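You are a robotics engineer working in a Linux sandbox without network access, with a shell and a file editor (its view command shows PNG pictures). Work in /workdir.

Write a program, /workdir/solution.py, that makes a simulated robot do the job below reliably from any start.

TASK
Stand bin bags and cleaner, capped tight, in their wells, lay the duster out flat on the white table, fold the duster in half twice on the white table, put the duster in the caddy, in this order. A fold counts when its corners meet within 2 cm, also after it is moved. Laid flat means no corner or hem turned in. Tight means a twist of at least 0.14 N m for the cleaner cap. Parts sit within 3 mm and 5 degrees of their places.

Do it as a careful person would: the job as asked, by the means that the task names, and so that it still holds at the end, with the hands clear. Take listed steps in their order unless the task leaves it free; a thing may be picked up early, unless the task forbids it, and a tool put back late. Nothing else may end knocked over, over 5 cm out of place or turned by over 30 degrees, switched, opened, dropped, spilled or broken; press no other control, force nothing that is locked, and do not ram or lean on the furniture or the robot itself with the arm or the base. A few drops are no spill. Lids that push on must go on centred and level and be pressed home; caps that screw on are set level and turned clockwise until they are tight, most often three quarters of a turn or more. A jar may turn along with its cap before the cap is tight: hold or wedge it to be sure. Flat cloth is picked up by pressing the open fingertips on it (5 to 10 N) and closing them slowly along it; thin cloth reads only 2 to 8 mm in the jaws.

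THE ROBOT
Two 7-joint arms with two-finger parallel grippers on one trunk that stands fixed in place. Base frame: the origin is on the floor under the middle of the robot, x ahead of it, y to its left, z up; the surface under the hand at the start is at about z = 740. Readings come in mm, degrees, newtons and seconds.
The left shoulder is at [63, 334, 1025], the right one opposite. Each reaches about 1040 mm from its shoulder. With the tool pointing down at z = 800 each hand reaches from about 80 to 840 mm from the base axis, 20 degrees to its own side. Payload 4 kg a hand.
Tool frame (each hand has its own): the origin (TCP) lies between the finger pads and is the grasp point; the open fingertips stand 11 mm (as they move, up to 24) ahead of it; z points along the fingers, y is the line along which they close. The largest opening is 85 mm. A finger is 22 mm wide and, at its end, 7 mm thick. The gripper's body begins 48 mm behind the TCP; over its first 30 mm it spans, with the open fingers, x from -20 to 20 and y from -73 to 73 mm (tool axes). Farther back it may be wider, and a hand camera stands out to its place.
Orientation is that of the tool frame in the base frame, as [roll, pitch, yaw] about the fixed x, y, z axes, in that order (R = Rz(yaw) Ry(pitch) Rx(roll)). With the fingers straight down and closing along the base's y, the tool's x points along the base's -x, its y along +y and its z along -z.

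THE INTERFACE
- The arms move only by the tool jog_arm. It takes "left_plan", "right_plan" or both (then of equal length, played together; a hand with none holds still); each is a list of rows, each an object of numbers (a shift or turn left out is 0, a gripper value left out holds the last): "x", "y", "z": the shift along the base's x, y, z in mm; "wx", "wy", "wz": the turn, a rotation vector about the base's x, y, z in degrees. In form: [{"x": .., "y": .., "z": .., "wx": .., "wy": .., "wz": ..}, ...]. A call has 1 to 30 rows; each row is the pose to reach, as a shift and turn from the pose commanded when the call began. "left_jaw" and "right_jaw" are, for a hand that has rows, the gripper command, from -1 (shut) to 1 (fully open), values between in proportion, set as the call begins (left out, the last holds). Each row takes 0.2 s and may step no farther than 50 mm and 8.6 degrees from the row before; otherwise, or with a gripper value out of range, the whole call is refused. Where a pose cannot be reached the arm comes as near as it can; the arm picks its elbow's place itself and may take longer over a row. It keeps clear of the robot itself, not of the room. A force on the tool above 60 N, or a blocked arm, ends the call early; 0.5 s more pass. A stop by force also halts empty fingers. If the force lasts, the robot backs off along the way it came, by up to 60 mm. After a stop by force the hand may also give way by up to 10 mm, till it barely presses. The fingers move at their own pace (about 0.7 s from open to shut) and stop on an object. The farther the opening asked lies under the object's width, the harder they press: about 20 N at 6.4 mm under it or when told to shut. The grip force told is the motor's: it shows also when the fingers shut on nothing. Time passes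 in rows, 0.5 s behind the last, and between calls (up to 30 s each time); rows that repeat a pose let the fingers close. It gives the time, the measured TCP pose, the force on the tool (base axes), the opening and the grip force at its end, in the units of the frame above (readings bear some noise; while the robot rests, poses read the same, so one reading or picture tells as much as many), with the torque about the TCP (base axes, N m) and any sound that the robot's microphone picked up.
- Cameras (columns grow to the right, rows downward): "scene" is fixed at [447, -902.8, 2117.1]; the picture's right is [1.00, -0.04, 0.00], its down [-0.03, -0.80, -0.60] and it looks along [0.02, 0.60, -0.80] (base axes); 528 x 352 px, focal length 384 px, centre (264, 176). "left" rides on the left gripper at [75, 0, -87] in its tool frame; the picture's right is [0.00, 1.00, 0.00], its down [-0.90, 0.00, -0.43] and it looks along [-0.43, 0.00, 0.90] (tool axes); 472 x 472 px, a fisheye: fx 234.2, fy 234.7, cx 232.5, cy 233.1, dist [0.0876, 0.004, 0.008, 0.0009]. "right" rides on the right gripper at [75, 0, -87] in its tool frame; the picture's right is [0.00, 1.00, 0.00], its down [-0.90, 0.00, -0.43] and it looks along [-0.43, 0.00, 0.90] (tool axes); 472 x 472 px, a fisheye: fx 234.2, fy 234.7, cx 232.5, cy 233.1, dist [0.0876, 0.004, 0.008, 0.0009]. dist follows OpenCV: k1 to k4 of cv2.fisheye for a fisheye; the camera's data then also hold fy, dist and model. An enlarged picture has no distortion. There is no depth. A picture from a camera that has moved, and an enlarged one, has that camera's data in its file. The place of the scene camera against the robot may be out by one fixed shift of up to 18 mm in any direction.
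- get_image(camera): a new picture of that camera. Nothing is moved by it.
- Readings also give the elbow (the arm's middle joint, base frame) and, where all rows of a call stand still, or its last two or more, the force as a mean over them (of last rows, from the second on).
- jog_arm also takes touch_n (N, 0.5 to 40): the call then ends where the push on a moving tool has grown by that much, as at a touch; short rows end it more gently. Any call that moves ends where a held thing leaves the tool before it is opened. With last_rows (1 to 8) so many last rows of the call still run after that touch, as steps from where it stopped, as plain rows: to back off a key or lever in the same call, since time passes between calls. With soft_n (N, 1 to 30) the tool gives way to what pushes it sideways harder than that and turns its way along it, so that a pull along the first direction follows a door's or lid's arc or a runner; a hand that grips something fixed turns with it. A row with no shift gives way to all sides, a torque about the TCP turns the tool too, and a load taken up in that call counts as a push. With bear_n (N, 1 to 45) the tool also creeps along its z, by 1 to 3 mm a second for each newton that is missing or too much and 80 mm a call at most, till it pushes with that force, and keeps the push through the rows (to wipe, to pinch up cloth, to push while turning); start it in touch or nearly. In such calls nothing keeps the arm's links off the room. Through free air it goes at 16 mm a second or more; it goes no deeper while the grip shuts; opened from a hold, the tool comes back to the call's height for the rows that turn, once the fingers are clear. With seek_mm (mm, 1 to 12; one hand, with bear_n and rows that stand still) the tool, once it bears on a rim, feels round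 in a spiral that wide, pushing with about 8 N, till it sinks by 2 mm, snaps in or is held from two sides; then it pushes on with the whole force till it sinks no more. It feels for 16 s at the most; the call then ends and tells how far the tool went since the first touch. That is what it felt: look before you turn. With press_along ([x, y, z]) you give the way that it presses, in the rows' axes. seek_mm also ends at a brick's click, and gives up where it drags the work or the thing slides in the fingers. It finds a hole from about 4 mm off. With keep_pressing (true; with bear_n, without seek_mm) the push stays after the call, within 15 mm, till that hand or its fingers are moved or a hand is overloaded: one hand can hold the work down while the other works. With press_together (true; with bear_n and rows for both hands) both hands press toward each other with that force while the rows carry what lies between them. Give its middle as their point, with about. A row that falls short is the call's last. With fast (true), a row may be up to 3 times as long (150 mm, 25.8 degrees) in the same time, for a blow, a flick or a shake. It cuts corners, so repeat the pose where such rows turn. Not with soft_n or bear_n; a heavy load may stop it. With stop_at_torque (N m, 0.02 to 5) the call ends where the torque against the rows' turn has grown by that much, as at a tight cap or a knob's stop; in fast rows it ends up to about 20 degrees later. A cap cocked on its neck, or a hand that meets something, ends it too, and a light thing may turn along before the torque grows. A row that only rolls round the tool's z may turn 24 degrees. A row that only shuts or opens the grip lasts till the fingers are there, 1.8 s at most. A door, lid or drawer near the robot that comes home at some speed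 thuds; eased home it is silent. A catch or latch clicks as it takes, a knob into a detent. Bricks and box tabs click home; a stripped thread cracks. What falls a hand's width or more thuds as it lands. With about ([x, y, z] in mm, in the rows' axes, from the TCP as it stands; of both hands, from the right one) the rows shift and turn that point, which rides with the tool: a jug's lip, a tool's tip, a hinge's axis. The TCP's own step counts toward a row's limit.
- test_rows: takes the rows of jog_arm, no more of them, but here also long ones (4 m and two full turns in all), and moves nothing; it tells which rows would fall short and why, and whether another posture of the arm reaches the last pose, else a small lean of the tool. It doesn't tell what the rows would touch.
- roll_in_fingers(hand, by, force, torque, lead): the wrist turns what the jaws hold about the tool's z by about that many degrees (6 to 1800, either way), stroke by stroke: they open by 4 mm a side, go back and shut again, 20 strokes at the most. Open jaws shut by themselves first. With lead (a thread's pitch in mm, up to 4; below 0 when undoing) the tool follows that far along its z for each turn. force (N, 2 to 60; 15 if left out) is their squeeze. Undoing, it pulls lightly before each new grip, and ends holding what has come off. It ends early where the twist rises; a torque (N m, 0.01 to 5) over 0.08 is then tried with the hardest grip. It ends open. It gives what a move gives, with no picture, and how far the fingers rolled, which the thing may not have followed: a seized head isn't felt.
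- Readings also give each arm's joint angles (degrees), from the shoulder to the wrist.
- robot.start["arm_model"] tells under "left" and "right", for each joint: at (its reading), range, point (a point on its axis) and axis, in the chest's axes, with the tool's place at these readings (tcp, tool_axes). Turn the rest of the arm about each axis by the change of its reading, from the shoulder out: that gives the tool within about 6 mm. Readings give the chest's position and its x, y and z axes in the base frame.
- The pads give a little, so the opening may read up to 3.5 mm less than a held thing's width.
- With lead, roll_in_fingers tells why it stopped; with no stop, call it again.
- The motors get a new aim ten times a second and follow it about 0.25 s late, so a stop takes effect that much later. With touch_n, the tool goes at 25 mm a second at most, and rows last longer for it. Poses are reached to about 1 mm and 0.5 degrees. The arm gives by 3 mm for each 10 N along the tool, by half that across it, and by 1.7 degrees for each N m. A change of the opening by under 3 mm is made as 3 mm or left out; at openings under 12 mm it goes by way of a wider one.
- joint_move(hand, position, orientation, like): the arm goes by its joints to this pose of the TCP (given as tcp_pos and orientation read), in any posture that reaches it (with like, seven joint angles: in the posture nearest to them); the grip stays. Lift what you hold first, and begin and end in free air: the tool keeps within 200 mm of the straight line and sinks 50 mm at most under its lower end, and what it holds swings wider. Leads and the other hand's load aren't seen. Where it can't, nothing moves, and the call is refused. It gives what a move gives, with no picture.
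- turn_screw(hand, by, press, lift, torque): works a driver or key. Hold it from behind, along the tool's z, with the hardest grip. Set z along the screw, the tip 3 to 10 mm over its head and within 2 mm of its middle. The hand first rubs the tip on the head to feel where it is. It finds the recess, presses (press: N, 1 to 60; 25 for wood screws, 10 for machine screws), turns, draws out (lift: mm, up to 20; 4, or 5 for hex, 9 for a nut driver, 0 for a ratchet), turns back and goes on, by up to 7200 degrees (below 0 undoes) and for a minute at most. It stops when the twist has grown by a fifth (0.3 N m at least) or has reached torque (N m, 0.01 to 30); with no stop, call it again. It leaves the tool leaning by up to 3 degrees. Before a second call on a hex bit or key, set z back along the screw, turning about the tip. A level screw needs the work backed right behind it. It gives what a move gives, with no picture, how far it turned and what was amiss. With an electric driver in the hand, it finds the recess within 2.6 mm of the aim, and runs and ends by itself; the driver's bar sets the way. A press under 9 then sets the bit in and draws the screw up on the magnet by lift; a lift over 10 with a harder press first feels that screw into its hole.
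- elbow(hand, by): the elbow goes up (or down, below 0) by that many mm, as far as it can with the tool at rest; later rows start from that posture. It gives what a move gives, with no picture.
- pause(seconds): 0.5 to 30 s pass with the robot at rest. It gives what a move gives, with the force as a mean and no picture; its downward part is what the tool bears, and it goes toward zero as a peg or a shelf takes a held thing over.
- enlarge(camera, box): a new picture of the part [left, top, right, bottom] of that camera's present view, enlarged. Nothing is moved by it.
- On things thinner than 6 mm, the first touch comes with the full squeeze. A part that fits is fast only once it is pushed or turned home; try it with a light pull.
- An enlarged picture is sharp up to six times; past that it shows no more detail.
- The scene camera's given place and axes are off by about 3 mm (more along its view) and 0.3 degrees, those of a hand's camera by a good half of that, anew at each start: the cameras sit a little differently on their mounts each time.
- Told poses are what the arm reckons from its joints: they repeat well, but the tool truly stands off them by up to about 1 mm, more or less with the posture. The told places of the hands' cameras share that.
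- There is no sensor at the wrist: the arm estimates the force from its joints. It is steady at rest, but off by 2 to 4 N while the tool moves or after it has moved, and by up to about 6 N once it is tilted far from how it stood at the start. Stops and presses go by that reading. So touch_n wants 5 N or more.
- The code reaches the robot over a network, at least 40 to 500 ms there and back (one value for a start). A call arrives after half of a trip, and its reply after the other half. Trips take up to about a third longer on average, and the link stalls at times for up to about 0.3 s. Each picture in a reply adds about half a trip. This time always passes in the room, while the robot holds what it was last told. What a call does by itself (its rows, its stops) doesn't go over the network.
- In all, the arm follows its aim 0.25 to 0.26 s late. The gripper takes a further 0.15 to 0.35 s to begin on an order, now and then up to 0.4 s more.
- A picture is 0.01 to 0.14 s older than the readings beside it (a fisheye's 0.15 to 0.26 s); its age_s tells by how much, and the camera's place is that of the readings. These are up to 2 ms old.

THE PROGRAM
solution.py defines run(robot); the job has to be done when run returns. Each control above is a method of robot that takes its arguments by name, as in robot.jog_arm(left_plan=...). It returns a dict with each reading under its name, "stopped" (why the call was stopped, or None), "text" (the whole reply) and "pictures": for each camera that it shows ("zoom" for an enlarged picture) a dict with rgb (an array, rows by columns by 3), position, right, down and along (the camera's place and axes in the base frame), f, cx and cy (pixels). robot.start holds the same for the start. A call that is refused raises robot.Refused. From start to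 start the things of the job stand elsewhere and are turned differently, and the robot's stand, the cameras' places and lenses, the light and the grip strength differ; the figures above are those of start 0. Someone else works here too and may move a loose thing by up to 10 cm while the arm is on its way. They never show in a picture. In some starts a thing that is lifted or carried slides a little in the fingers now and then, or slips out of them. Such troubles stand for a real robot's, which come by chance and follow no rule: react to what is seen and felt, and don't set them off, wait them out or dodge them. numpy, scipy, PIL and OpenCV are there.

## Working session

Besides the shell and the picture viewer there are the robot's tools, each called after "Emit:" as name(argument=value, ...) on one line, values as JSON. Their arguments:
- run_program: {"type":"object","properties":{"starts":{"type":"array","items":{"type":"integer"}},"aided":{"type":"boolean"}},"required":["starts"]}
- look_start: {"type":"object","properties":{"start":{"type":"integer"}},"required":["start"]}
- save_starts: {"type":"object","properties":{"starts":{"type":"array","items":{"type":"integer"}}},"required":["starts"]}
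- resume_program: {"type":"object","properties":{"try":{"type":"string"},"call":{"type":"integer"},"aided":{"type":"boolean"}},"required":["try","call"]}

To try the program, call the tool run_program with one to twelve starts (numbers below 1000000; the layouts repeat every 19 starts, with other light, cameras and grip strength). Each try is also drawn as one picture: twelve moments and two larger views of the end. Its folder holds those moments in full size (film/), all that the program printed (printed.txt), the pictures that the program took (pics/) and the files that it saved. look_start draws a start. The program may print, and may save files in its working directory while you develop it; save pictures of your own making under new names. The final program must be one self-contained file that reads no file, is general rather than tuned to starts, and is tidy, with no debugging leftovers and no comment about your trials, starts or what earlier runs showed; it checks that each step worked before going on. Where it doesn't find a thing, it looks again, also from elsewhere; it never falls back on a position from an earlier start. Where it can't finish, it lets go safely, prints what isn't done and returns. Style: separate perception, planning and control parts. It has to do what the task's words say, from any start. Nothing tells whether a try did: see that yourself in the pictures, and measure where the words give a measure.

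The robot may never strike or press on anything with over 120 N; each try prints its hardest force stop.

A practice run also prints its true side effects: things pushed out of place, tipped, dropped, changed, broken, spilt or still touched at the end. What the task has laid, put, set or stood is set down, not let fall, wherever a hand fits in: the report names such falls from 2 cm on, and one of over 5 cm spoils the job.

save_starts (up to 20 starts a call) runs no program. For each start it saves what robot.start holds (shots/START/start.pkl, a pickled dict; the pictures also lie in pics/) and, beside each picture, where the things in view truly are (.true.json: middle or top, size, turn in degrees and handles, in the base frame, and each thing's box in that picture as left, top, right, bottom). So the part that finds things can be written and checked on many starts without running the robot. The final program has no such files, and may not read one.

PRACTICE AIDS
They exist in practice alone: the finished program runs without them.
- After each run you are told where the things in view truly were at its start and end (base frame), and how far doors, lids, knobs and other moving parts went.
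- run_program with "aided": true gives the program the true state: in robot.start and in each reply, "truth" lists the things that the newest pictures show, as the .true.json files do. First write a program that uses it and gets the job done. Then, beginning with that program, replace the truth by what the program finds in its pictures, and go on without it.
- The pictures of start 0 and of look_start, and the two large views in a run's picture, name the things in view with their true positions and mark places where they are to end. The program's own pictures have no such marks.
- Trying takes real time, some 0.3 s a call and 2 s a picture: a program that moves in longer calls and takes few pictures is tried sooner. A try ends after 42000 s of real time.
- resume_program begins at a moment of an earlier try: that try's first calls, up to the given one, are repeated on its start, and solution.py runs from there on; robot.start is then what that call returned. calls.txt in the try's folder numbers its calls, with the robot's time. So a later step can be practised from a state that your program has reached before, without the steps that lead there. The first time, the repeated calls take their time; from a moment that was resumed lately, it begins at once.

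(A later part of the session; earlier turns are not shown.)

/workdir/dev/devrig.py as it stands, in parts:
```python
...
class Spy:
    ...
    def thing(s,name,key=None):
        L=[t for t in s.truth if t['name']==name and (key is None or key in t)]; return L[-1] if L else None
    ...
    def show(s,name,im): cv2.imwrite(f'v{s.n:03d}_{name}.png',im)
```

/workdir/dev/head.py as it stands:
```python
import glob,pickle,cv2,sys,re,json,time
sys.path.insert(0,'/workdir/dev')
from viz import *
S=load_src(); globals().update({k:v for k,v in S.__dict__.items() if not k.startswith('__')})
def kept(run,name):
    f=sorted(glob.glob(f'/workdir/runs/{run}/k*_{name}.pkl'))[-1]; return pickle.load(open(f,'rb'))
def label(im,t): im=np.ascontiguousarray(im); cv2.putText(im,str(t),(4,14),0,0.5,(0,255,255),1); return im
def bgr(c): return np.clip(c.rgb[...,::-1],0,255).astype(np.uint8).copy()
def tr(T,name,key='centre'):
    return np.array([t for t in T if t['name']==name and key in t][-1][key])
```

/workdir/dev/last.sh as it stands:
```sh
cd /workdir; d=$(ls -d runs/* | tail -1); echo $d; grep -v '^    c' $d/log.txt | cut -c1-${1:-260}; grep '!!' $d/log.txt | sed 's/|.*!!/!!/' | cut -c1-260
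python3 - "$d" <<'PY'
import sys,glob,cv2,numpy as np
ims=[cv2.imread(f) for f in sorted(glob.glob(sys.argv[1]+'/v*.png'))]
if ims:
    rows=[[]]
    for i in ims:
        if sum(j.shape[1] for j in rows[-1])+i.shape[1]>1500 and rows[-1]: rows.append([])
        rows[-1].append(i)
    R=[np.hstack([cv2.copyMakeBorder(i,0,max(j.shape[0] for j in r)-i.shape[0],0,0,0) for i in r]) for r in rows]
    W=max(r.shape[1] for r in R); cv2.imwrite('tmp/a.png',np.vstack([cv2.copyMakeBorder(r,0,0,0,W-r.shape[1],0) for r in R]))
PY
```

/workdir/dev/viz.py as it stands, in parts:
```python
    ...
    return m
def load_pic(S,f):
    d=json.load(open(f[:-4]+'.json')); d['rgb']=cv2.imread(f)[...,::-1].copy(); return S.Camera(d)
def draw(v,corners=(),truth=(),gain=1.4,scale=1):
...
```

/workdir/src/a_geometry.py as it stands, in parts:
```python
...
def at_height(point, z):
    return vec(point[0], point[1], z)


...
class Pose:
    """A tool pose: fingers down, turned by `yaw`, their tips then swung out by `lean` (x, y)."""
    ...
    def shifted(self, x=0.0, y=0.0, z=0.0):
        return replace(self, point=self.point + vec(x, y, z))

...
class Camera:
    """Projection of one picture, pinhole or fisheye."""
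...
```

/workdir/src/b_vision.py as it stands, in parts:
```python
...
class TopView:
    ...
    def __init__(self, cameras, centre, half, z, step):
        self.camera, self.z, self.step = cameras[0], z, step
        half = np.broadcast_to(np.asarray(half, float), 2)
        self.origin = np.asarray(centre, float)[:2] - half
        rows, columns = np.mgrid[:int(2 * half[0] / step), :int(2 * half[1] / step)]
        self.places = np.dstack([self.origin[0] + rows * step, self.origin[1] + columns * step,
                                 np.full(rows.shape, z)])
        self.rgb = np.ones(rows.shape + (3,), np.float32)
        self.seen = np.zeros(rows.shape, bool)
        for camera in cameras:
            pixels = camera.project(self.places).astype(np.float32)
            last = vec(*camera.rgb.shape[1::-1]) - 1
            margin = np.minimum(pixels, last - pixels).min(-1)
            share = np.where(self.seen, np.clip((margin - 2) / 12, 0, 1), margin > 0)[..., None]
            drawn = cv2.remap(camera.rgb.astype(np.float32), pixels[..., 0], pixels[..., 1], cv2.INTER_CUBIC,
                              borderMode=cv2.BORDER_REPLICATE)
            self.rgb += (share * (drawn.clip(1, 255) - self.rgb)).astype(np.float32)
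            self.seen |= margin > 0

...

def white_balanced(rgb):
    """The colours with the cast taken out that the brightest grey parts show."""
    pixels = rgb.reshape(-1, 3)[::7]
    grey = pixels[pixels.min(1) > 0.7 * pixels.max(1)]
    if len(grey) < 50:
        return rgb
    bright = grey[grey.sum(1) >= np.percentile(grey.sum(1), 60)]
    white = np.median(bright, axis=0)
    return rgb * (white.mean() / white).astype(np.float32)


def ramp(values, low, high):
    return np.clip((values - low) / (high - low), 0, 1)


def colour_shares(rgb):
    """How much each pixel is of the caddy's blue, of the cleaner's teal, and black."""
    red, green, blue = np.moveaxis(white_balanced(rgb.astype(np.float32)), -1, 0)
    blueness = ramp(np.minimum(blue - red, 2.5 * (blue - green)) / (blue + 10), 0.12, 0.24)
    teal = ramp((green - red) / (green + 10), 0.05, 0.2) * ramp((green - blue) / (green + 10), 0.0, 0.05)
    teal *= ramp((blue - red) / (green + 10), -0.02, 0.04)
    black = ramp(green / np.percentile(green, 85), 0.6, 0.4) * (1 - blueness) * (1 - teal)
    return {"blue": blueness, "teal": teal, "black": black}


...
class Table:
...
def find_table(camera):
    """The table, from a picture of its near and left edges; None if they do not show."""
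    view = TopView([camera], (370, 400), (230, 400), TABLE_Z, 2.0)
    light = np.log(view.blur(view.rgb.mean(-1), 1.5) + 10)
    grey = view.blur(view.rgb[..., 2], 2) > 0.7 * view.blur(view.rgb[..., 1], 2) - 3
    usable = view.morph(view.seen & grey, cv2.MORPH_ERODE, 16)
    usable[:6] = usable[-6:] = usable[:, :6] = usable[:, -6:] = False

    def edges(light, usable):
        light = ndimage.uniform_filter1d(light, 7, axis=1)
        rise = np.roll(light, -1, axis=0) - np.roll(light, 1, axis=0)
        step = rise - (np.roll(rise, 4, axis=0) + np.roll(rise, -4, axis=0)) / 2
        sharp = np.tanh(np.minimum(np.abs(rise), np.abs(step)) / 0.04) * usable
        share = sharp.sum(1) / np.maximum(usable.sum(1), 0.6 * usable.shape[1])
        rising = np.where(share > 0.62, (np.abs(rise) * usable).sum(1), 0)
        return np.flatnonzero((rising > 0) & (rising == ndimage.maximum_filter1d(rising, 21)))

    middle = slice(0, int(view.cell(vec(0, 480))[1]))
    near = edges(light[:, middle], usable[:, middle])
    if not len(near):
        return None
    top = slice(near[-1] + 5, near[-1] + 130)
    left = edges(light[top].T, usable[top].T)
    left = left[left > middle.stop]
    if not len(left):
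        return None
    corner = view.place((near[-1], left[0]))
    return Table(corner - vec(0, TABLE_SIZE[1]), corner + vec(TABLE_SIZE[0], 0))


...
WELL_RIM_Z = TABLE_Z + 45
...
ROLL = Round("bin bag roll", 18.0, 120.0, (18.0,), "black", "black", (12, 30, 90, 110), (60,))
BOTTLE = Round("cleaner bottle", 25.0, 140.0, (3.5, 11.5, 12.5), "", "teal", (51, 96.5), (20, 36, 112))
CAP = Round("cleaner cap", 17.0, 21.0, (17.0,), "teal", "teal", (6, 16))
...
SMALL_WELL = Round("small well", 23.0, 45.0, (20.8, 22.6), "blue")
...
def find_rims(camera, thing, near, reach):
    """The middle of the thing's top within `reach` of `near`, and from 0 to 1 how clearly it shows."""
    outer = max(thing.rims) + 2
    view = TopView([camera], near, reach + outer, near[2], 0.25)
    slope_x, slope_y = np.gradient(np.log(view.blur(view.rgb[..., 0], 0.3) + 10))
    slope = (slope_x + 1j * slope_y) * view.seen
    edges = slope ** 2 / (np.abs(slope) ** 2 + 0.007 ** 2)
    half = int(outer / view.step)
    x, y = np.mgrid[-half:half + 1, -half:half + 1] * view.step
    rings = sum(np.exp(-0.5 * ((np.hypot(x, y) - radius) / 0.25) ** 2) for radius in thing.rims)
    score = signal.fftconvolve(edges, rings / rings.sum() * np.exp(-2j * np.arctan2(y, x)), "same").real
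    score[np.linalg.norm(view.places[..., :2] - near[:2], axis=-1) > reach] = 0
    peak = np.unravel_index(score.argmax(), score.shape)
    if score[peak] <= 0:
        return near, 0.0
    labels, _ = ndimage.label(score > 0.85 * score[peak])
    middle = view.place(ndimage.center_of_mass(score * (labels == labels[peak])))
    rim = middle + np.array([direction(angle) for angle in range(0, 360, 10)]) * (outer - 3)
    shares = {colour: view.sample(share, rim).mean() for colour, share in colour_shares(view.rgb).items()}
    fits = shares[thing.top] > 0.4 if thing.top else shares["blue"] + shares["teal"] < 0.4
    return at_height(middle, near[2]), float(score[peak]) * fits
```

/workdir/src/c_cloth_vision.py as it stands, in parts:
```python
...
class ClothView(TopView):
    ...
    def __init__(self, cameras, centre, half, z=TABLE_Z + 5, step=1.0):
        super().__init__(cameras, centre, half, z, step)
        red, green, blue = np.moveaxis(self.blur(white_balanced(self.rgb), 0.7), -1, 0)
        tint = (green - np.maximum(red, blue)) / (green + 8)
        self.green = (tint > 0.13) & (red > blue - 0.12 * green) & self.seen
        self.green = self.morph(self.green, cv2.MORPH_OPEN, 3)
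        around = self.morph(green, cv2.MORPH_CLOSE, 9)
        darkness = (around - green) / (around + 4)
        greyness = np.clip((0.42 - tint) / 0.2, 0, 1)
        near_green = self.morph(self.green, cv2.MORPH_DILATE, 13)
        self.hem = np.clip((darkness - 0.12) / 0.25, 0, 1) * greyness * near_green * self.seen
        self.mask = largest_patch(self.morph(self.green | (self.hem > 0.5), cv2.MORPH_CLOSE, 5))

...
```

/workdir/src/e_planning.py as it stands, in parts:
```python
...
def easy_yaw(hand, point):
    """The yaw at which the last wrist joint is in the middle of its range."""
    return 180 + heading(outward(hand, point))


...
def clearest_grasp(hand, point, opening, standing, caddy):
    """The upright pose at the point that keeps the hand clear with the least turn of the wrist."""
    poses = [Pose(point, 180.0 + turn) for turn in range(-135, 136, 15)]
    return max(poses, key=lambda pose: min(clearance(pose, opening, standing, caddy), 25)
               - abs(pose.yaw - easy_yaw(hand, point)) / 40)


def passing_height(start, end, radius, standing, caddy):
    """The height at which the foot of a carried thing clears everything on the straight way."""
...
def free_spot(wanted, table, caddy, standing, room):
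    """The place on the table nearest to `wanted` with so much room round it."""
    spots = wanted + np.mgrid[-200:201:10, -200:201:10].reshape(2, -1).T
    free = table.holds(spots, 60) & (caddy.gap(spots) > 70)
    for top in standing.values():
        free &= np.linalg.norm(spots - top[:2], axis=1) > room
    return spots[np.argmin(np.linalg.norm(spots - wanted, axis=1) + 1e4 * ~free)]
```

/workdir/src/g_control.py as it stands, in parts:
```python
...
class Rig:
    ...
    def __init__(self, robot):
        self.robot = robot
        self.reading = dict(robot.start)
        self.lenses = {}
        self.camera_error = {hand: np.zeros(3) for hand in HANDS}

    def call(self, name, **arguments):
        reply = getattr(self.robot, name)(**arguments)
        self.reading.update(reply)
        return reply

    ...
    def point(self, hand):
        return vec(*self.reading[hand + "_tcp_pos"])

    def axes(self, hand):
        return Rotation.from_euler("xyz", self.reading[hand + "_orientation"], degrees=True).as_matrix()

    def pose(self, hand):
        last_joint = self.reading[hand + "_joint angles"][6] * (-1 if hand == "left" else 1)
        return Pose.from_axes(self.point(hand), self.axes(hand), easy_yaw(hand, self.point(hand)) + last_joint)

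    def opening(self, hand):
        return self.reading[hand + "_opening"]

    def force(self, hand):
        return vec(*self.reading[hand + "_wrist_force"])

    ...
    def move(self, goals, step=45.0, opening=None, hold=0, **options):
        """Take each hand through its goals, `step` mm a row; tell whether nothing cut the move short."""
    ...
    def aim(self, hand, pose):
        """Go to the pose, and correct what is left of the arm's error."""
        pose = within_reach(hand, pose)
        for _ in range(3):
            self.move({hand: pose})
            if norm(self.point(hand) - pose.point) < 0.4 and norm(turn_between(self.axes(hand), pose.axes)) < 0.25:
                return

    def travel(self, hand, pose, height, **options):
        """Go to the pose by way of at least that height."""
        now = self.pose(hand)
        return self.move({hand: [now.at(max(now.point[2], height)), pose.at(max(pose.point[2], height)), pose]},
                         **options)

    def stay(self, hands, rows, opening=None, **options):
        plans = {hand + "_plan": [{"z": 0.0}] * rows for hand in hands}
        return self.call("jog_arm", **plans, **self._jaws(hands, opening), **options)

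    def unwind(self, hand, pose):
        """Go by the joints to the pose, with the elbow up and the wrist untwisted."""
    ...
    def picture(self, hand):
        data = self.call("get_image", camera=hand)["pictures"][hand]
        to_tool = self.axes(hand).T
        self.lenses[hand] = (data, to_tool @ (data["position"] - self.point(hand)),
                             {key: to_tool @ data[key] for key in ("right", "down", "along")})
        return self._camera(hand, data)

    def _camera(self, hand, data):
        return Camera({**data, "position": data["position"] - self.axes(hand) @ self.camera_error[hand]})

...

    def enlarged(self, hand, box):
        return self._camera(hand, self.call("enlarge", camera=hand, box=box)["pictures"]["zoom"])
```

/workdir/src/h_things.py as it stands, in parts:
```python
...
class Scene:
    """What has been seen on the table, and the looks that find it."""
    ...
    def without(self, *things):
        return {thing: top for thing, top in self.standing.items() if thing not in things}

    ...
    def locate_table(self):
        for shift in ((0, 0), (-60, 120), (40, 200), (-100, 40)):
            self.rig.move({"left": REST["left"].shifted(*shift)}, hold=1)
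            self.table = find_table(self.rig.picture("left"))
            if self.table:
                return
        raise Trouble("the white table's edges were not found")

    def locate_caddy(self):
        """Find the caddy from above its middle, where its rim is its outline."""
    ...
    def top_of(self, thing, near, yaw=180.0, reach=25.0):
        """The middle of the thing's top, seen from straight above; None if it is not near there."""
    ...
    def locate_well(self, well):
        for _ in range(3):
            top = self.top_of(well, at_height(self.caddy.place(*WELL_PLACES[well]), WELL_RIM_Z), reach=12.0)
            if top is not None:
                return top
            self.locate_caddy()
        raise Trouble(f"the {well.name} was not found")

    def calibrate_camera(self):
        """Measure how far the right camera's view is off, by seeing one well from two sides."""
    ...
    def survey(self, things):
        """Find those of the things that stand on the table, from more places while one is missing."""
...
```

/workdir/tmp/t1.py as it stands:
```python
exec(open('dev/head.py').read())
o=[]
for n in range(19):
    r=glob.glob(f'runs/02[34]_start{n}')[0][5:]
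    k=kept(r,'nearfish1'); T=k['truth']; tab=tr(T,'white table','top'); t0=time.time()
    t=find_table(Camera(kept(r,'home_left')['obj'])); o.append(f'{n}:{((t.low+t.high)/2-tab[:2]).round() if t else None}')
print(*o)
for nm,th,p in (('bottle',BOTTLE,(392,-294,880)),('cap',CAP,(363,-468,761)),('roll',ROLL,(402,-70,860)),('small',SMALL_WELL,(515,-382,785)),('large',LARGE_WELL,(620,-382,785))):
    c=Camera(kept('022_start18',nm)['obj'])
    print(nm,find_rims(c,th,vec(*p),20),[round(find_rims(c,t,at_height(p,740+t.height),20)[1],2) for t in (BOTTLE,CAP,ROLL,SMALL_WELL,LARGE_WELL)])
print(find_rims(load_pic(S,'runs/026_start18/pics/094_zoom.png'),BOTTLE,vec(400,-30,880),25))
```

View /workdir/tmp/a.png

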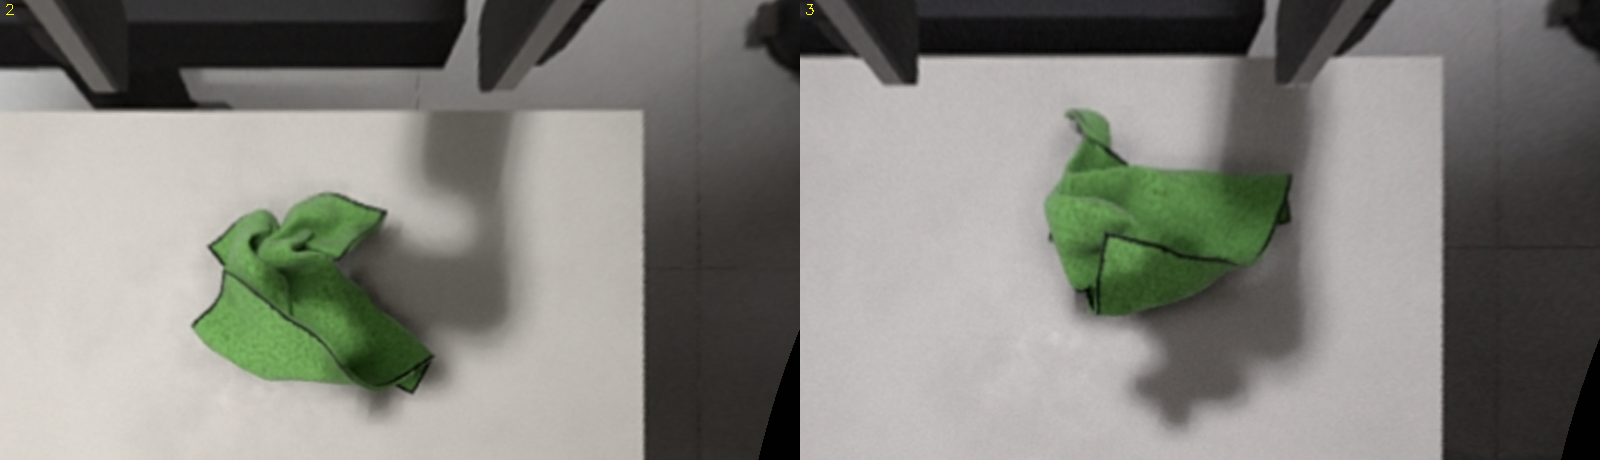

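```bash
cd /workdir; python3 - <<'E'
s=open('src/b_vision.py').read()
s=s.replace("    def edges(light, usable):","    def edges(light, usable, sign):")
s=s.replace("        sharp = np.tanh(np.minimum(np.abs(rise), np.abs(step)) / 0.04) * usable\n","        sharp = np.tanh(np.minimum(np.abs(rise), np.abs(step)) / 0.04) * usable * np.where(rise * sign > 0, 1, 0.55)\n")
s=s.replace("usable[:, middle])","usable[:, middle], 1)").replace("usable[top].T)","usable[top].T, -1)")
i=s.index('def white_balanced'); j=s.index('def ramp')
s=s[:i]+'''def colour_gains(rgb):
    """The factors that take out the colour cast which the brightest grey parts of a picture show."""
    pixels = rgb.reshape(-1, 3)[::7].astype(float)
    grey = pixels[pixels.min(1) > 0.7 * pixels.max(1)]
    white = grey[grey.sum(1) >= np.percentile(grey.sum(1), 70)].mean(0)
    return (white.mean() / white).astype(np.float32)


'''+s[j:]
s=s.replace("np.moveaxis(white_balanced(rgb.astype(np.float32)), -1, 0)","np.moveaxis(rgb.astype(np.float32), -1, 0)")
s=s.replace("float(score[peak]) * fits","float(score[peak] * fits)")
open('src/b_vision.py','w').write(s)
s=open('src/c_cloth_vision.py').read().replace("white_balanced(self.rgb)","self.rgb"); open('src/c_cloth_vision.py','w').write(s)
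s=open('src/g_control.py').read()
s=s.replace("        self.lenses = {}\n","        self.lenses = {}\n        self.gains = {}\n")
s=s.replace('''        return self._camera(hand, data)

    def _camera(self, hand, data):
        return Camera({**data, "position"''','''        if hand not in self.gains:
            self.gains[hand] = colour_gains(data["rgb"])
        return self._camera(hand, data)

    def _camera(self, hand, data):
        return Camera({**data, "rgb": data["rgb"] * self.gains[hand],
                       "position"''')
s=s.replace('''    def enlarged(self, hand, box):
''','''    def enlarged(self, hand, box):
        if hand not in self.lenses:
            self.picture(hand)
''')
open('src/g_control.py','w').write(s)
s=open('dev/viz.py').read().replace("d['rgb']=cv2.imread(f)[...,::-1].copy(); return","d['rgb']=cv2.imread(f)[...,::-1].copy(); d['rgb']=d['rgb']*(gains if gains is not None else 1); return").replace("def load_pic(S,f):","def load_pic(S,f,gains=None):"); open('dev/viz.py','w').write(s)
E
python3 tmp/t1.py 2>&1 | sed 's/np.float64//g'
cat > tmp/trials.py <<'E'
for h in ('right','left'): rig.unwind(h,REST[h])
sc=Scene(rig); sc.locate_table(); sc.locate_caddy(); sc.calibrate_camera(); spy.say('camera error',rig.camera_error['right'])
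sc.survey([ROLL,BOTTLE,CAP])
h='right'
def pick(th,z,o):
    top=sc.top_of(th,sc.standing[th]); p=clearest_grasp(h,at_height(top,z),o,sc.without(th),sc.caddy)
    rig.travel(h,p.at(top[2]+35),CLEAR_Z,opening=o); rig.aim(h,p.at(top[2]+35)); rig.move({h:p},touch_n=10); rig.stay([h],3,opening=0); spy.say('picked',th.name,rig.opening(h),p.yaw); del sc.standing[th]; return p
def put(th,p,to,floor,above):
    z=passing_height(p.point,to,th.radius,sc.standing,sc.caddy)+above
    assert rig.move({h:[p.at(z),replace(p,point=at_height(to,z))]},step=30)
    q=replace(p,point=at_height(to,WELL_RIM_Z+6+above)) if floor>740 else replace(p,point=at_height(to,floor+10+above)); rig.aim(h,q)
    ok=rig.move({h:q.at(floor+above+1)},touch_n=7,step=4); spy.say('down',ok,rig.point(h)[2]-above,rig.force(h))
    rig.stay([h],3,bear_n=5); spy.say('seated',rig.point(h)[2]-above,rig.force(h))
    rig.stay([h],2,opening=2*th.radius+22); rig.move({h:rig.pose(h).at(CLEAR_Z)},step=30); sc.standing[th]=at_height(to,floor+th.height)
well=sc.locate_well(SMALL_WELL); p=pick(ROLL,838,62); put(ROLL,p,well,744,98)
site=free_spot(vec(max(sc.table.low[0]+90,400),sc.caddy.middle[1]+240),sc.table,sc.caddy,sc.without(BOTTLE),140); spy.say('site',site)
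p=pick(BOTTLE,842,76); put(BOTTLE,p,site,740,102)
p=pick(CAP,766,58); assert rig.move({h:p.at(CLEAR_Z)})
top=sc.top_of(BOTTLE,sc.standing[BOTTLE])
g=Pose(at_height(top+vec(0,3,0),780),90,vec(0,-75)); back=replace(g,point=g.point-g.axes[:,2]*75)
rig.move({'left':[Pose(vec(top[0],top[1]+260,950),90,vec(0,-50)),back.shifted(z=60),back]}); rig.aim('left',back); rig.move({'left':g},touch_n=8); rig.stay(['left'],3,opening=0); spy.say('left holds',rig.opening('left'),rig.force('left'))
top=sc.top_of(BOTTLE,top,reach=10)
q=Pose(at_height(top,880+26+8),easy_yaw(h,top)+170); rig.travel(h,q,CLEAR_Z); rig.aim(h,q); rig.picture('left')
E
```

```text
0:[0. 4.] 1:[ 0. -2.] 2:[-2.  4.] 3:[-6.  4.] 4:[2. 2.] 5:[ 0. -2.] 6:[0. 2.] 7:[0. 0.] 8:[-2. -2.] 9:[ 0. -2.] 10:[-4. -2.] 11:[ 0. -2.] 12:[-6.  0.] 13:[-2.  0.] 14:[2. 0.] 15:[2. 0.] 16:[ 2. -2.] 17:[ 0. -2.] 18:[-2.  2.]
bottle (array([ 391.97561034, -293.52384385,  880.        ]), 0.8958973138651756) [0.9, 0.0, 0.0, 0.0, 0.0]
cap (array([ 363.68553914, -467.35837117,  761.        ]), 0.9740986706408884) [0.27, 0.97, 0.0, 0.0, 0.0]
roll (array([402.4059243 , -69.55417988, 860.        ]), 0.9701061312799073) [0.33, 0.0, 0.97, 0.0, 0.0]
small (array([ 514.4366562 , -381.24073341,  785.        ]), 0.9472810703953561) [0.0, 0.0, 0.0, 0.95, 0.33]
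large (array([ 622.69030162, -382.21104218,  785.        ]), 0.9579217265578985) [0.0, 0.0, 0.0, 0.61, 0.96]
(array([399.67661548, -29.47037491, 880.        ]), 0.6628847025326448)
```

Emit:
run_program(starts=[10,15], aided=true)

```text
start 10: the program ran to its end; ended at 165 s after 92 calls; force stops 0; side effects: cleaner is still touched; cleaner cap is still touched; picture: runs/027_start10/film.png
truly, at the start (base frame, mm): cleaner bottle middle [284.0, -452.0, 810.0], turned 132.0 degrees; bin bag roll middle [322.0, -329.0, 800.0], turned 83.0 degrees; cleaner cap middle [278.0, -383.0, 750.0], turned -91.0 degrees; duster middle [409.0, 298.0, 760.0], its own corners [[290.0, 342.0, 756.0], [389.0, 195.0, 745.0], [408.0, 231.0, 793.0], [471.0, 434.0, 743.0]], 33% lying open; white table top [490.0, -60.0, 740.0], turned -90.0 degrees; caddy top [470.0, -330.0, 744.0], turned -90.0 degrees; rag middle [421.0, -829.0, 752.0], its own corners [[375.0, -764.0, 743.0], [370.0, -775.0, 749.0], [348.0, -780.0, 743.0], [363.0, -769.0, 758.0]], 31% lying open; order thirteen bag middle [610.0, -800.0, 868.0], turned -87.0 degrees; order fifteen bag middle [610.0, -925.0, 868.0], turned -85.0 degrees
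truly, at the end (base frame, mm): cleaner bottle middle [401.0, -128.0, 810.0], turned 133.0 degrees; bin bag roll middle [416.0, -482.0, 804.0], turned 83.0 degrees; cleaner cap middle [399.0, -128.0, 898.0], turned 125.0 degrees; duster middle [409.0, 298.0, 760.0], its own corners [[290.0, 342.0, 756.0], [389.0, 195.0, 745.0], [408.0, 231.0, 793.0], [471.0, 434.0, 743.0]], 33% lying open; white table top [490.0, -60.0, 740.0], turned -90.0 degrees; caddy top [470.0, -330.0, 744.0], turned -90.0 degrees; caddy middle [470.0, -370.0, 762.0], turned -90.0 degrees

start 15: the program ran to its end; ended at 142 s after 87 calls; force stops 0; side effects: cleaner is still touched; cleaner cap is still touched; picture: runs/027_start15/film.png
truly, at the start (base frame, mm): cleaner bottle middle [534.0, -470.0, 810.0], turned 79.0 degrees; bin bag roll middle [508.0, -242.0, 800.0], turned 61.0 degrees; cleaner cap middle [518.0, -24.0, 750.0], turned -141.0 degrees; duster middle [637.0, 404.0, 761.0], its own corners [[525.0, 452.0, 751.0], [625.0, 305.0, 745.0], [634.0, 338.0, 803.0], [678.0, 548.0, 743.0]], 32% lying open; white table top [690.0, 40.0, 740.0], turned -90.0 degrees; caddy top [670.0, -230.0, 744.0], turned -90.0 degrees; caddy middle [670.0, -270.0, 762.0], turned -90.0 degrees
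truly, at the end (base frame, mm): cleaner bottle middle [484.0, -161.0, 810.0], turned 79.0 degrees; bin bag roll middle [614.0, -382.0, 804.0], turned 61.0 degrees; cleaner cap middle [483.0, -161.0, 899.0], turned 22.0 degrees; duster middle [637.0, 404.0, 761.0], its own corners [[525.0, 452.0, 751.0], [625.0, 305.0, 745.0], [634.0, 338.0, 803.0], [678.0, 548.0, 743.0]], 32% lying open; white table top [690.0, 40.0, 740.0], turned -90.0 degrees; caddy top [670.0, -230.0, 744.0], turned -90.0 degrees; caddy middle [670.0, -270.0, 762.0], turned -90.0 degrees
```

```bash
cd /workdir; for s in 10 15; do grep -v '^    c' runs/027_start$s/log.txt | cut -c1-220;  grep '!!' runs/027_start$s/log.txt | sed 's/|.*!!/!!/' | cut -c1-260;  tail -1 runs/027_start$s/calls.txt | cut -c1-100; done
```

```text
[4 t=15 r=20] find_table None
[6 t=17 r=23] find_table Table(low=array([ 196., -660.]), high=array([776., 540.]))
[9 t=20 r=28] fit_caddy Caddy(middle=array([ 469.  , -368.25]), to_tray=array([6.123234e-17, 1.000000e+00]))
[11 t=23 r=33] find_rims ('small well', [414.0, -480.1], 0.94)
[13 t=28 r=41] find_rims ('small well', [416.7, -480.6], 0.96)
[15 t=35 r=51] find_rims ('small well', [413.3, -482.9], 0.96)
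[15 t=35 r=51] camera error [-1.14050333 -1.65042785  0.        ]
[27 t=48 r=74] likely_places ('bin bag roll', [(0.66, [-3.0, 5.0]), (0.32, [-3.0, -28.0]), (0.22, [-63.0, -94.0])])
[29 t=53 r=81] find_rims ('bin bag roll', [-0.6, 0.4], 0.98)
[31 t=55 r=84] find_rims ('bin bag roll', [-0.7, 0.2], 0.98)
[31 t=55 r=85] likely_places ('cleaner bottle', [(0.7, [-1.0, -1.0]), (0.31, [-7.0, 62.0]), (0.16, [38.0, -13.0])])
[33 t=59 r=90] find_rims ('cleaner bottle', [0.2, 0.1], 0.91)
[33 t=59 r=91] likely_places ('cleaner cap', [(0.82, [-4.0, 2.0]), (0.19, [5.0, -58.0]), (0.17, [-4.0, -28.0])])
[35 t=62 r=97] find_rims ('cleaner cap', [0.1, 0.3], 0.92)
[37 t=66 r=102] find_rims ('small well', [414.9, -481.7], 0.95)
[39 t=68 r=105] find_rims ('bin bag roll', [-0.7, 0.3], 0.98)
[45 t=79 r=120] picked bin bag roll 35.7 180.0
[50 t=88 r=138] down True 743.7 [0.4 0.5 0.3]
[51 t=89 r=141] seated 743.3 [0.1 1.  5.6]
[53 t=93 r=147] site [ 400.   -128.25]
[55 t=95 r=151] find_rims ('cleaner bottle', [0.4, -0.2], 0.91)
[61 t=107 r=166] picked cleaner bottle 47.9 150.0
[66 t=115 r=184] down True 741.5 [ 1.   2.5 -2.2]
[67 t=116 r=187] seated 740.2 [0.8 1.9 4.6]
[71 t=124 r=197] find_rims ('cleaner cap', [-0.1, 0.1], 0.98)
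[76 t=133 r=209] picked cleaner cap 33.6 165.0
[79 t=137 r=222] find_rims ('cleaner bottle', [-0.1, -0.1], 0.63)
[85 t=153 r=260] left holds 47.6 [-4.7  2.9  2.9]
[87 t=154 r=265] find_rims ('cleaner bottle', [0.2, 0.0], 0.64)
92 164.3 s get_image
[4 t=18 r=26] find_table Table(low=array([ 404., -562.]), high=array([984., 638.]))
[7 t=21 r=31] fit_caddy Caddy(middle=array([ 669.73516846, -271.75128174]), to_tray=array([0.00540539, 0.99998539]))
[9 t=23 r=35] find_rims ('small well', [614.3, -383.2], 0.87)
[11 t=27 r=42] find_rims ('small well', [613.7, -382.0], 0.72)
[13 t=34 r=51] find_rims ('small well', [615.4, -383.3], 0.82)
[13 t=34 r=51] camera error [-0.65174755  0.87261047  0.        ]
[25 t=44 r=73] likely_places ('bin bag roll', [(0.76, [1.0, -2.0]), (0.2, [70.0, 271.0]), (0.17, [-38.0, 115.0])])
[27 t=48 r=79] find_rims ('bin bag roll', [0.2, 0.3], 0.89)
[27 t=48 r=79] likely_places ('cleaner bottle', [(0.68, [-1.0, -2.0]), (0.38, [-16.0, 442.0]), (0.15, [38.0, -2.0])])
[29 t=52 r=84] find_rims ('cleaner bottle', [-0.6, -0.1], 0.87)
[29 t=52 r=85] likely_places ('cleaner cap', [(0.84, [0.0, 2.0]), (0.23, [18.0, -487.0]), (0.22, [9.0, -457.0])])
[31 t=56 r=92] find_rims ('cleaner cap', [1.1, -0.2], 0.95)
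[33 t=60 r=98] find_rims ('small well', [614.6, -382.4], 0.82)
[35 t=63 r=102] find_rims ('bin bag roll', [0.3, -0.5], 0.91)
[39 t=70 r=111] picked bin bag roll 35.6 195.0
[44 t=77 r=126] down True 745.2 [0.8 0.6 0.4]
[45 t=78 r=128] seated 744.0 [-0.1  0.2  3.3]
[47 t=81 r=132] site [ 484.         -161.75128174]
[49 t=83 r=136] find_rims ('cleaner bottle', [-0.4, -0.6], 0.88)
[55 t=93 r=151] picked cleaner bottle 47.9 165.0
[60 t=100 r=168] down True 741.3 [0.6 0.5 0.1]
[61 t=101 r=170] seated 740.9 [ 0.4 -0.6  4.6]
[65 t=107 r=180] find_rims ('cleaner cap', [0.8, -0.6], 0.91)
[71 t=116 r=194] picked cleaner cap 33.5 210.0
[74 t=120 r=203] find_rims ('cleaner bottle', [-0.1, -0.1], 0.82)
[80 t=132 r=226] left holds 47.5 [-1.1 -3.5  3.7]
[82 t=134 r=231] find_rims ('cleaner bottle', [-0.2, -0.3], 0.77)
87 142.1 s get_image
```

```bash
cd /workdir; cat > tmp/trials.py <<'E'
h='right'; rig.stay([h],1)
def side(n):
    c=rig.enlarged('left',[130,10,340,220]); ims.append(label(cv2.resize(np.clip(c.rgb[...,::-1]*1.3,0,255).astype(np.uint8),(360,360)),n))
def st(n):
    c=spy.thing('cleaner cap','centre'); b=spy.thing('cleaner bottle','centre')
    spy.say(n,'z',rig.point(h),'yaw',round(rig.pose(h).yaw),'f',rig.force(h),'tz',rig.reading['right_ft_torque'][2],'ltz',rig.reading['left_ft_torque'][2],'cap',c['centre'],c['yaw'],c['tilt'],c['foot_top_z'],'bottle',b['centre'],b['yaw'])
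def label(im,t): im=np.ascontiguousarray(im); cv2.putText(im,str(t),(4,14),0,0.5,(0,255,255),1); return im
side('hover'); st('hover'); q=rig.pose(h)
rig.move({h:q.at(880)},touch_n=7,step=2); st('touch'); side('touch')
rig.stay([h],4,bear_n=8); st('bear')
for k in range(6):
    r=rig.call('jog_arm',right_plan=[dict(wz=-10*(i+1)) for i in range(6)],bear_n=8,stop_at_torque=0.25); st(f'turn {r["stopped"]}')
    if r['stopped']: break
side('end')
E
```

```text
(no output)
```

Emit:
resume_program(try="027_start15", call=87, aided=true)

```text
start 15: the program ran to its end; ended at 150 s after 8 calls; force stops 0; side effects: cleaner is still touched; cleaner cap is still touched; picture: runs/028_start15/film.png
truly, at the start (base frame, mm): cleaner bottle middle [534.0, -470.0, 810.0], turned 79.0 degrees; bin bag roll middle [508.0, -242.0, 800.0], turned 61.0 degrees; cleaner cap middle [518.0, -24.0, 750.0], turned -141.0 degrees; duster middle [637.0, 404.0, 761.0], its own corners [[525.0, 452.0, 751.0], [625.0, 305.0, 745.0], [634.0, 338.0, 803.0], [678.0, 548.0, 743.0]], 32% lying open; white table top [690.0, 40.0, 740.0], turned -90.0 degrees; caddy top [670.0, -230.0, 744.0], turned -90.0 degrees; caddy middle [670.0, -270.0, 762.0], turned -90.0 degrees
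truly, at the end (base frame, mm): cleaner bottle middle [484.0, -161.0, 810.0], turned 79.0 degrees; bin bag roll middle [614.0, -382.0, 804.0], turned 61.0 degrees; cleaner cap middle [484.0, -161.0, 883.0], turned -9.0 degrees; duster middle [637.0, 404.0, 761.0], its own corners [[525.0, 452.0, 751.0], [625.0, 305.0, 745.0], [634.0, 338.0, 803.0], [678.0, 548.0, 743.0]], 32% lying open; white table top [690.0, 40.0, 740.0], turned -90.0 degrees; caddy top [670.0, -230.0, 744.0], turned -90.0 degrees; caddy middle [670.0, -270.0, 762.0], turned -90.0 degrees
```

```bash
cd /workdir; sh dev/last.sh 300
```

```text
runs/028_start15
[3 t=143 r=5] hover z [ 483.6 -160.9  914.1] yaw 372 f [1.5 0.1 2.3] tz -0.18 ltz 0.1 cap [483.0, -161.0, 899.0] 22.0 0 [888.0, 909.0] bottle [484.0, -161.0, 810.0] 79.0
[4 t=146 r=15] touch z [ 483.7 -161.   898. ] yaw 372 f [0.2 0.8 2.8] tz -0.22 ltz 0.13 cap [483.0, -161.0, 883.0] 22.0 0 [872.0, 893.0] bottle [484.0, -161.0, 810.0] 79.0
[6 t=148 r=20] bear z [ 483.9 -160.9  898. ] yaw 372 f [-0.5  0.1  8. ] tz -0.19 ltz 0.1 cap [484.0, -161.0, 883.0] 22.0 0 [872.0, 893.0] bottle [484.0, -161.0, 810.0] 79.0
[7 t=150 r=28] turn stopped in row 4 (right hand): the torque grew by the amount asked; the commanded pose is now the measured one z [ 484.2 -161.2  897.7] yaw 341 f [-0.8  1.1  2.3] tz -0.44 ltz 0.13 cap [484.0, -161.0, 883.0] -9.0 0 [872.0, 893.0] bottle [484.0, -161.0, 810.0] 79.0
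    c4 t=146.2 jog_arm touch_n=7 !! stopped in row 12 (right hand): the force on the tool changed by as much as was asked; the commanded pose now lies on the row's line, as far along as the tool got # 
    c7 t=149.8 jog_arm bear_n=8 stop_at_torque=0.25 !! stopped in row 4 (right hand): the torque grew by the amount asked; the commanded pose is now the measured one # 
```

View /workdir/tmp/a.png

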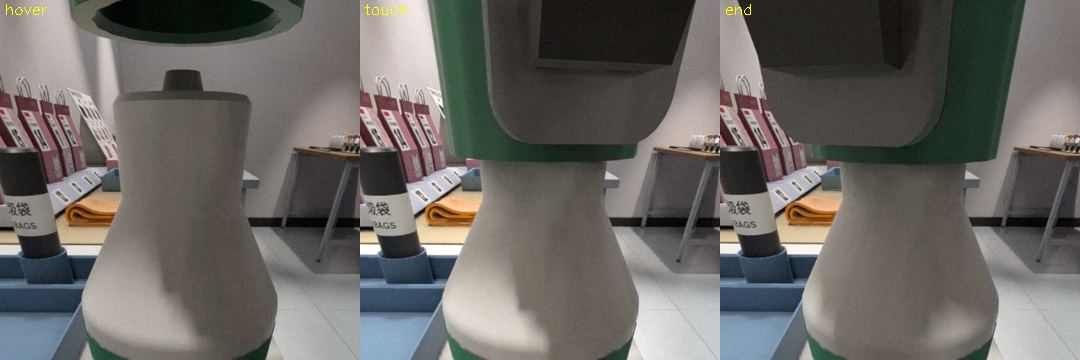

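```bash
cd /workdir; python3 - <<'E'
s=open('tmp/trials.py').read()
i=s.index('for k in range(6)')
s=s[:i]+'''rig.call('jog_arm',right_plan=[dict(wz=-10*(i+1)) for i in range(2)],bear_n=8); st('first')
for k in range(30):
    if rig.pose(h).yaw-easy_yaw(h,rig.point(h))<-150:
        rig.stay([h],2,opening=50); p=rig.pose(h); rig.move({h:replace(p,yaw=p.yaw+200)}); rig.move({h:replace(p,yaw=p.yaw+190)}); st('back'); rig.stay([h],2,opening=0); st('regrip')
    r=rig.call('jog_arm',right_plan=[dict(wz=-6*(i+1)) for i in range(4)],bear_n=8,stop_at_torque=0.5); st(f'turn {(r["stopped"] or "")[:20]}')
    if r['stopped']: break
side('end'); spy.say(r['text'][-300:])
rig.stay([h],2,opening=50); st('open')
'''
open('tmp/trials.py','w').write(s)
E
```

```text
(no output)
```

Emit:
resume_program(try="027_start15", call=87, aided=true)

```text
start 15: the program ran to its end; ended at 222 s after 51 calls; force stops 0; side effects: cleaner is still touched; picture: runs/029_start15/film.png
truly, at the start (base frame, mm): cleaner bottle middle [534.0, -470.0, 810.0], turned 79.0 degrees; bin bag roll middle [508.0, -242.0, 800.0], turned 61.0 degrees; cleaner cap middle [518.0, -24.0, 750.0], turned -141.0 degrees; duster middle [637.0, 404.0, 761.0], its own corners [[525.0, 452.0, 751.0], [625.0, 305.0, 745.0], [634.0, 338.0, 803.0], [678.0, 548.0, 743.0]], 32% lying open; white table top [690.0, 40.0, 740.0], turned -90.0 degrees; caddy top [670.0, -230.0, 744.0], turned -90.0 degrees; caddy middle [670.0, -270.0, 762.0], turned -90.0 degrees
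truly, at the end (base frame, mm): cleaner bottle middle [483.0, -161.0, 810.0], turned 79.0 degrees; bin bag roll middle [614.0, -382.0, 804.0], turned 61.0 degrees; cleaner cap middle [483.0, -161.0, 877.0], turned 22.0 degrees; duster middle [637.0, 404.0, 761.0], its own corners [[525.0, 452.0, 751.0], [625.0, 305.0, 745.0], [634.0, 338.0, 803.0], [678.0, 548.0, 743.0]], 32% lying open; white table top [690.0, 40.0, 740.0], turned -90.0 degrees; caddy top [670.0, -230.0, 744.0], turned -90.0 degrees; caddy middle [670.0, -270.0, 762.0], turned -90.0 degrees
```

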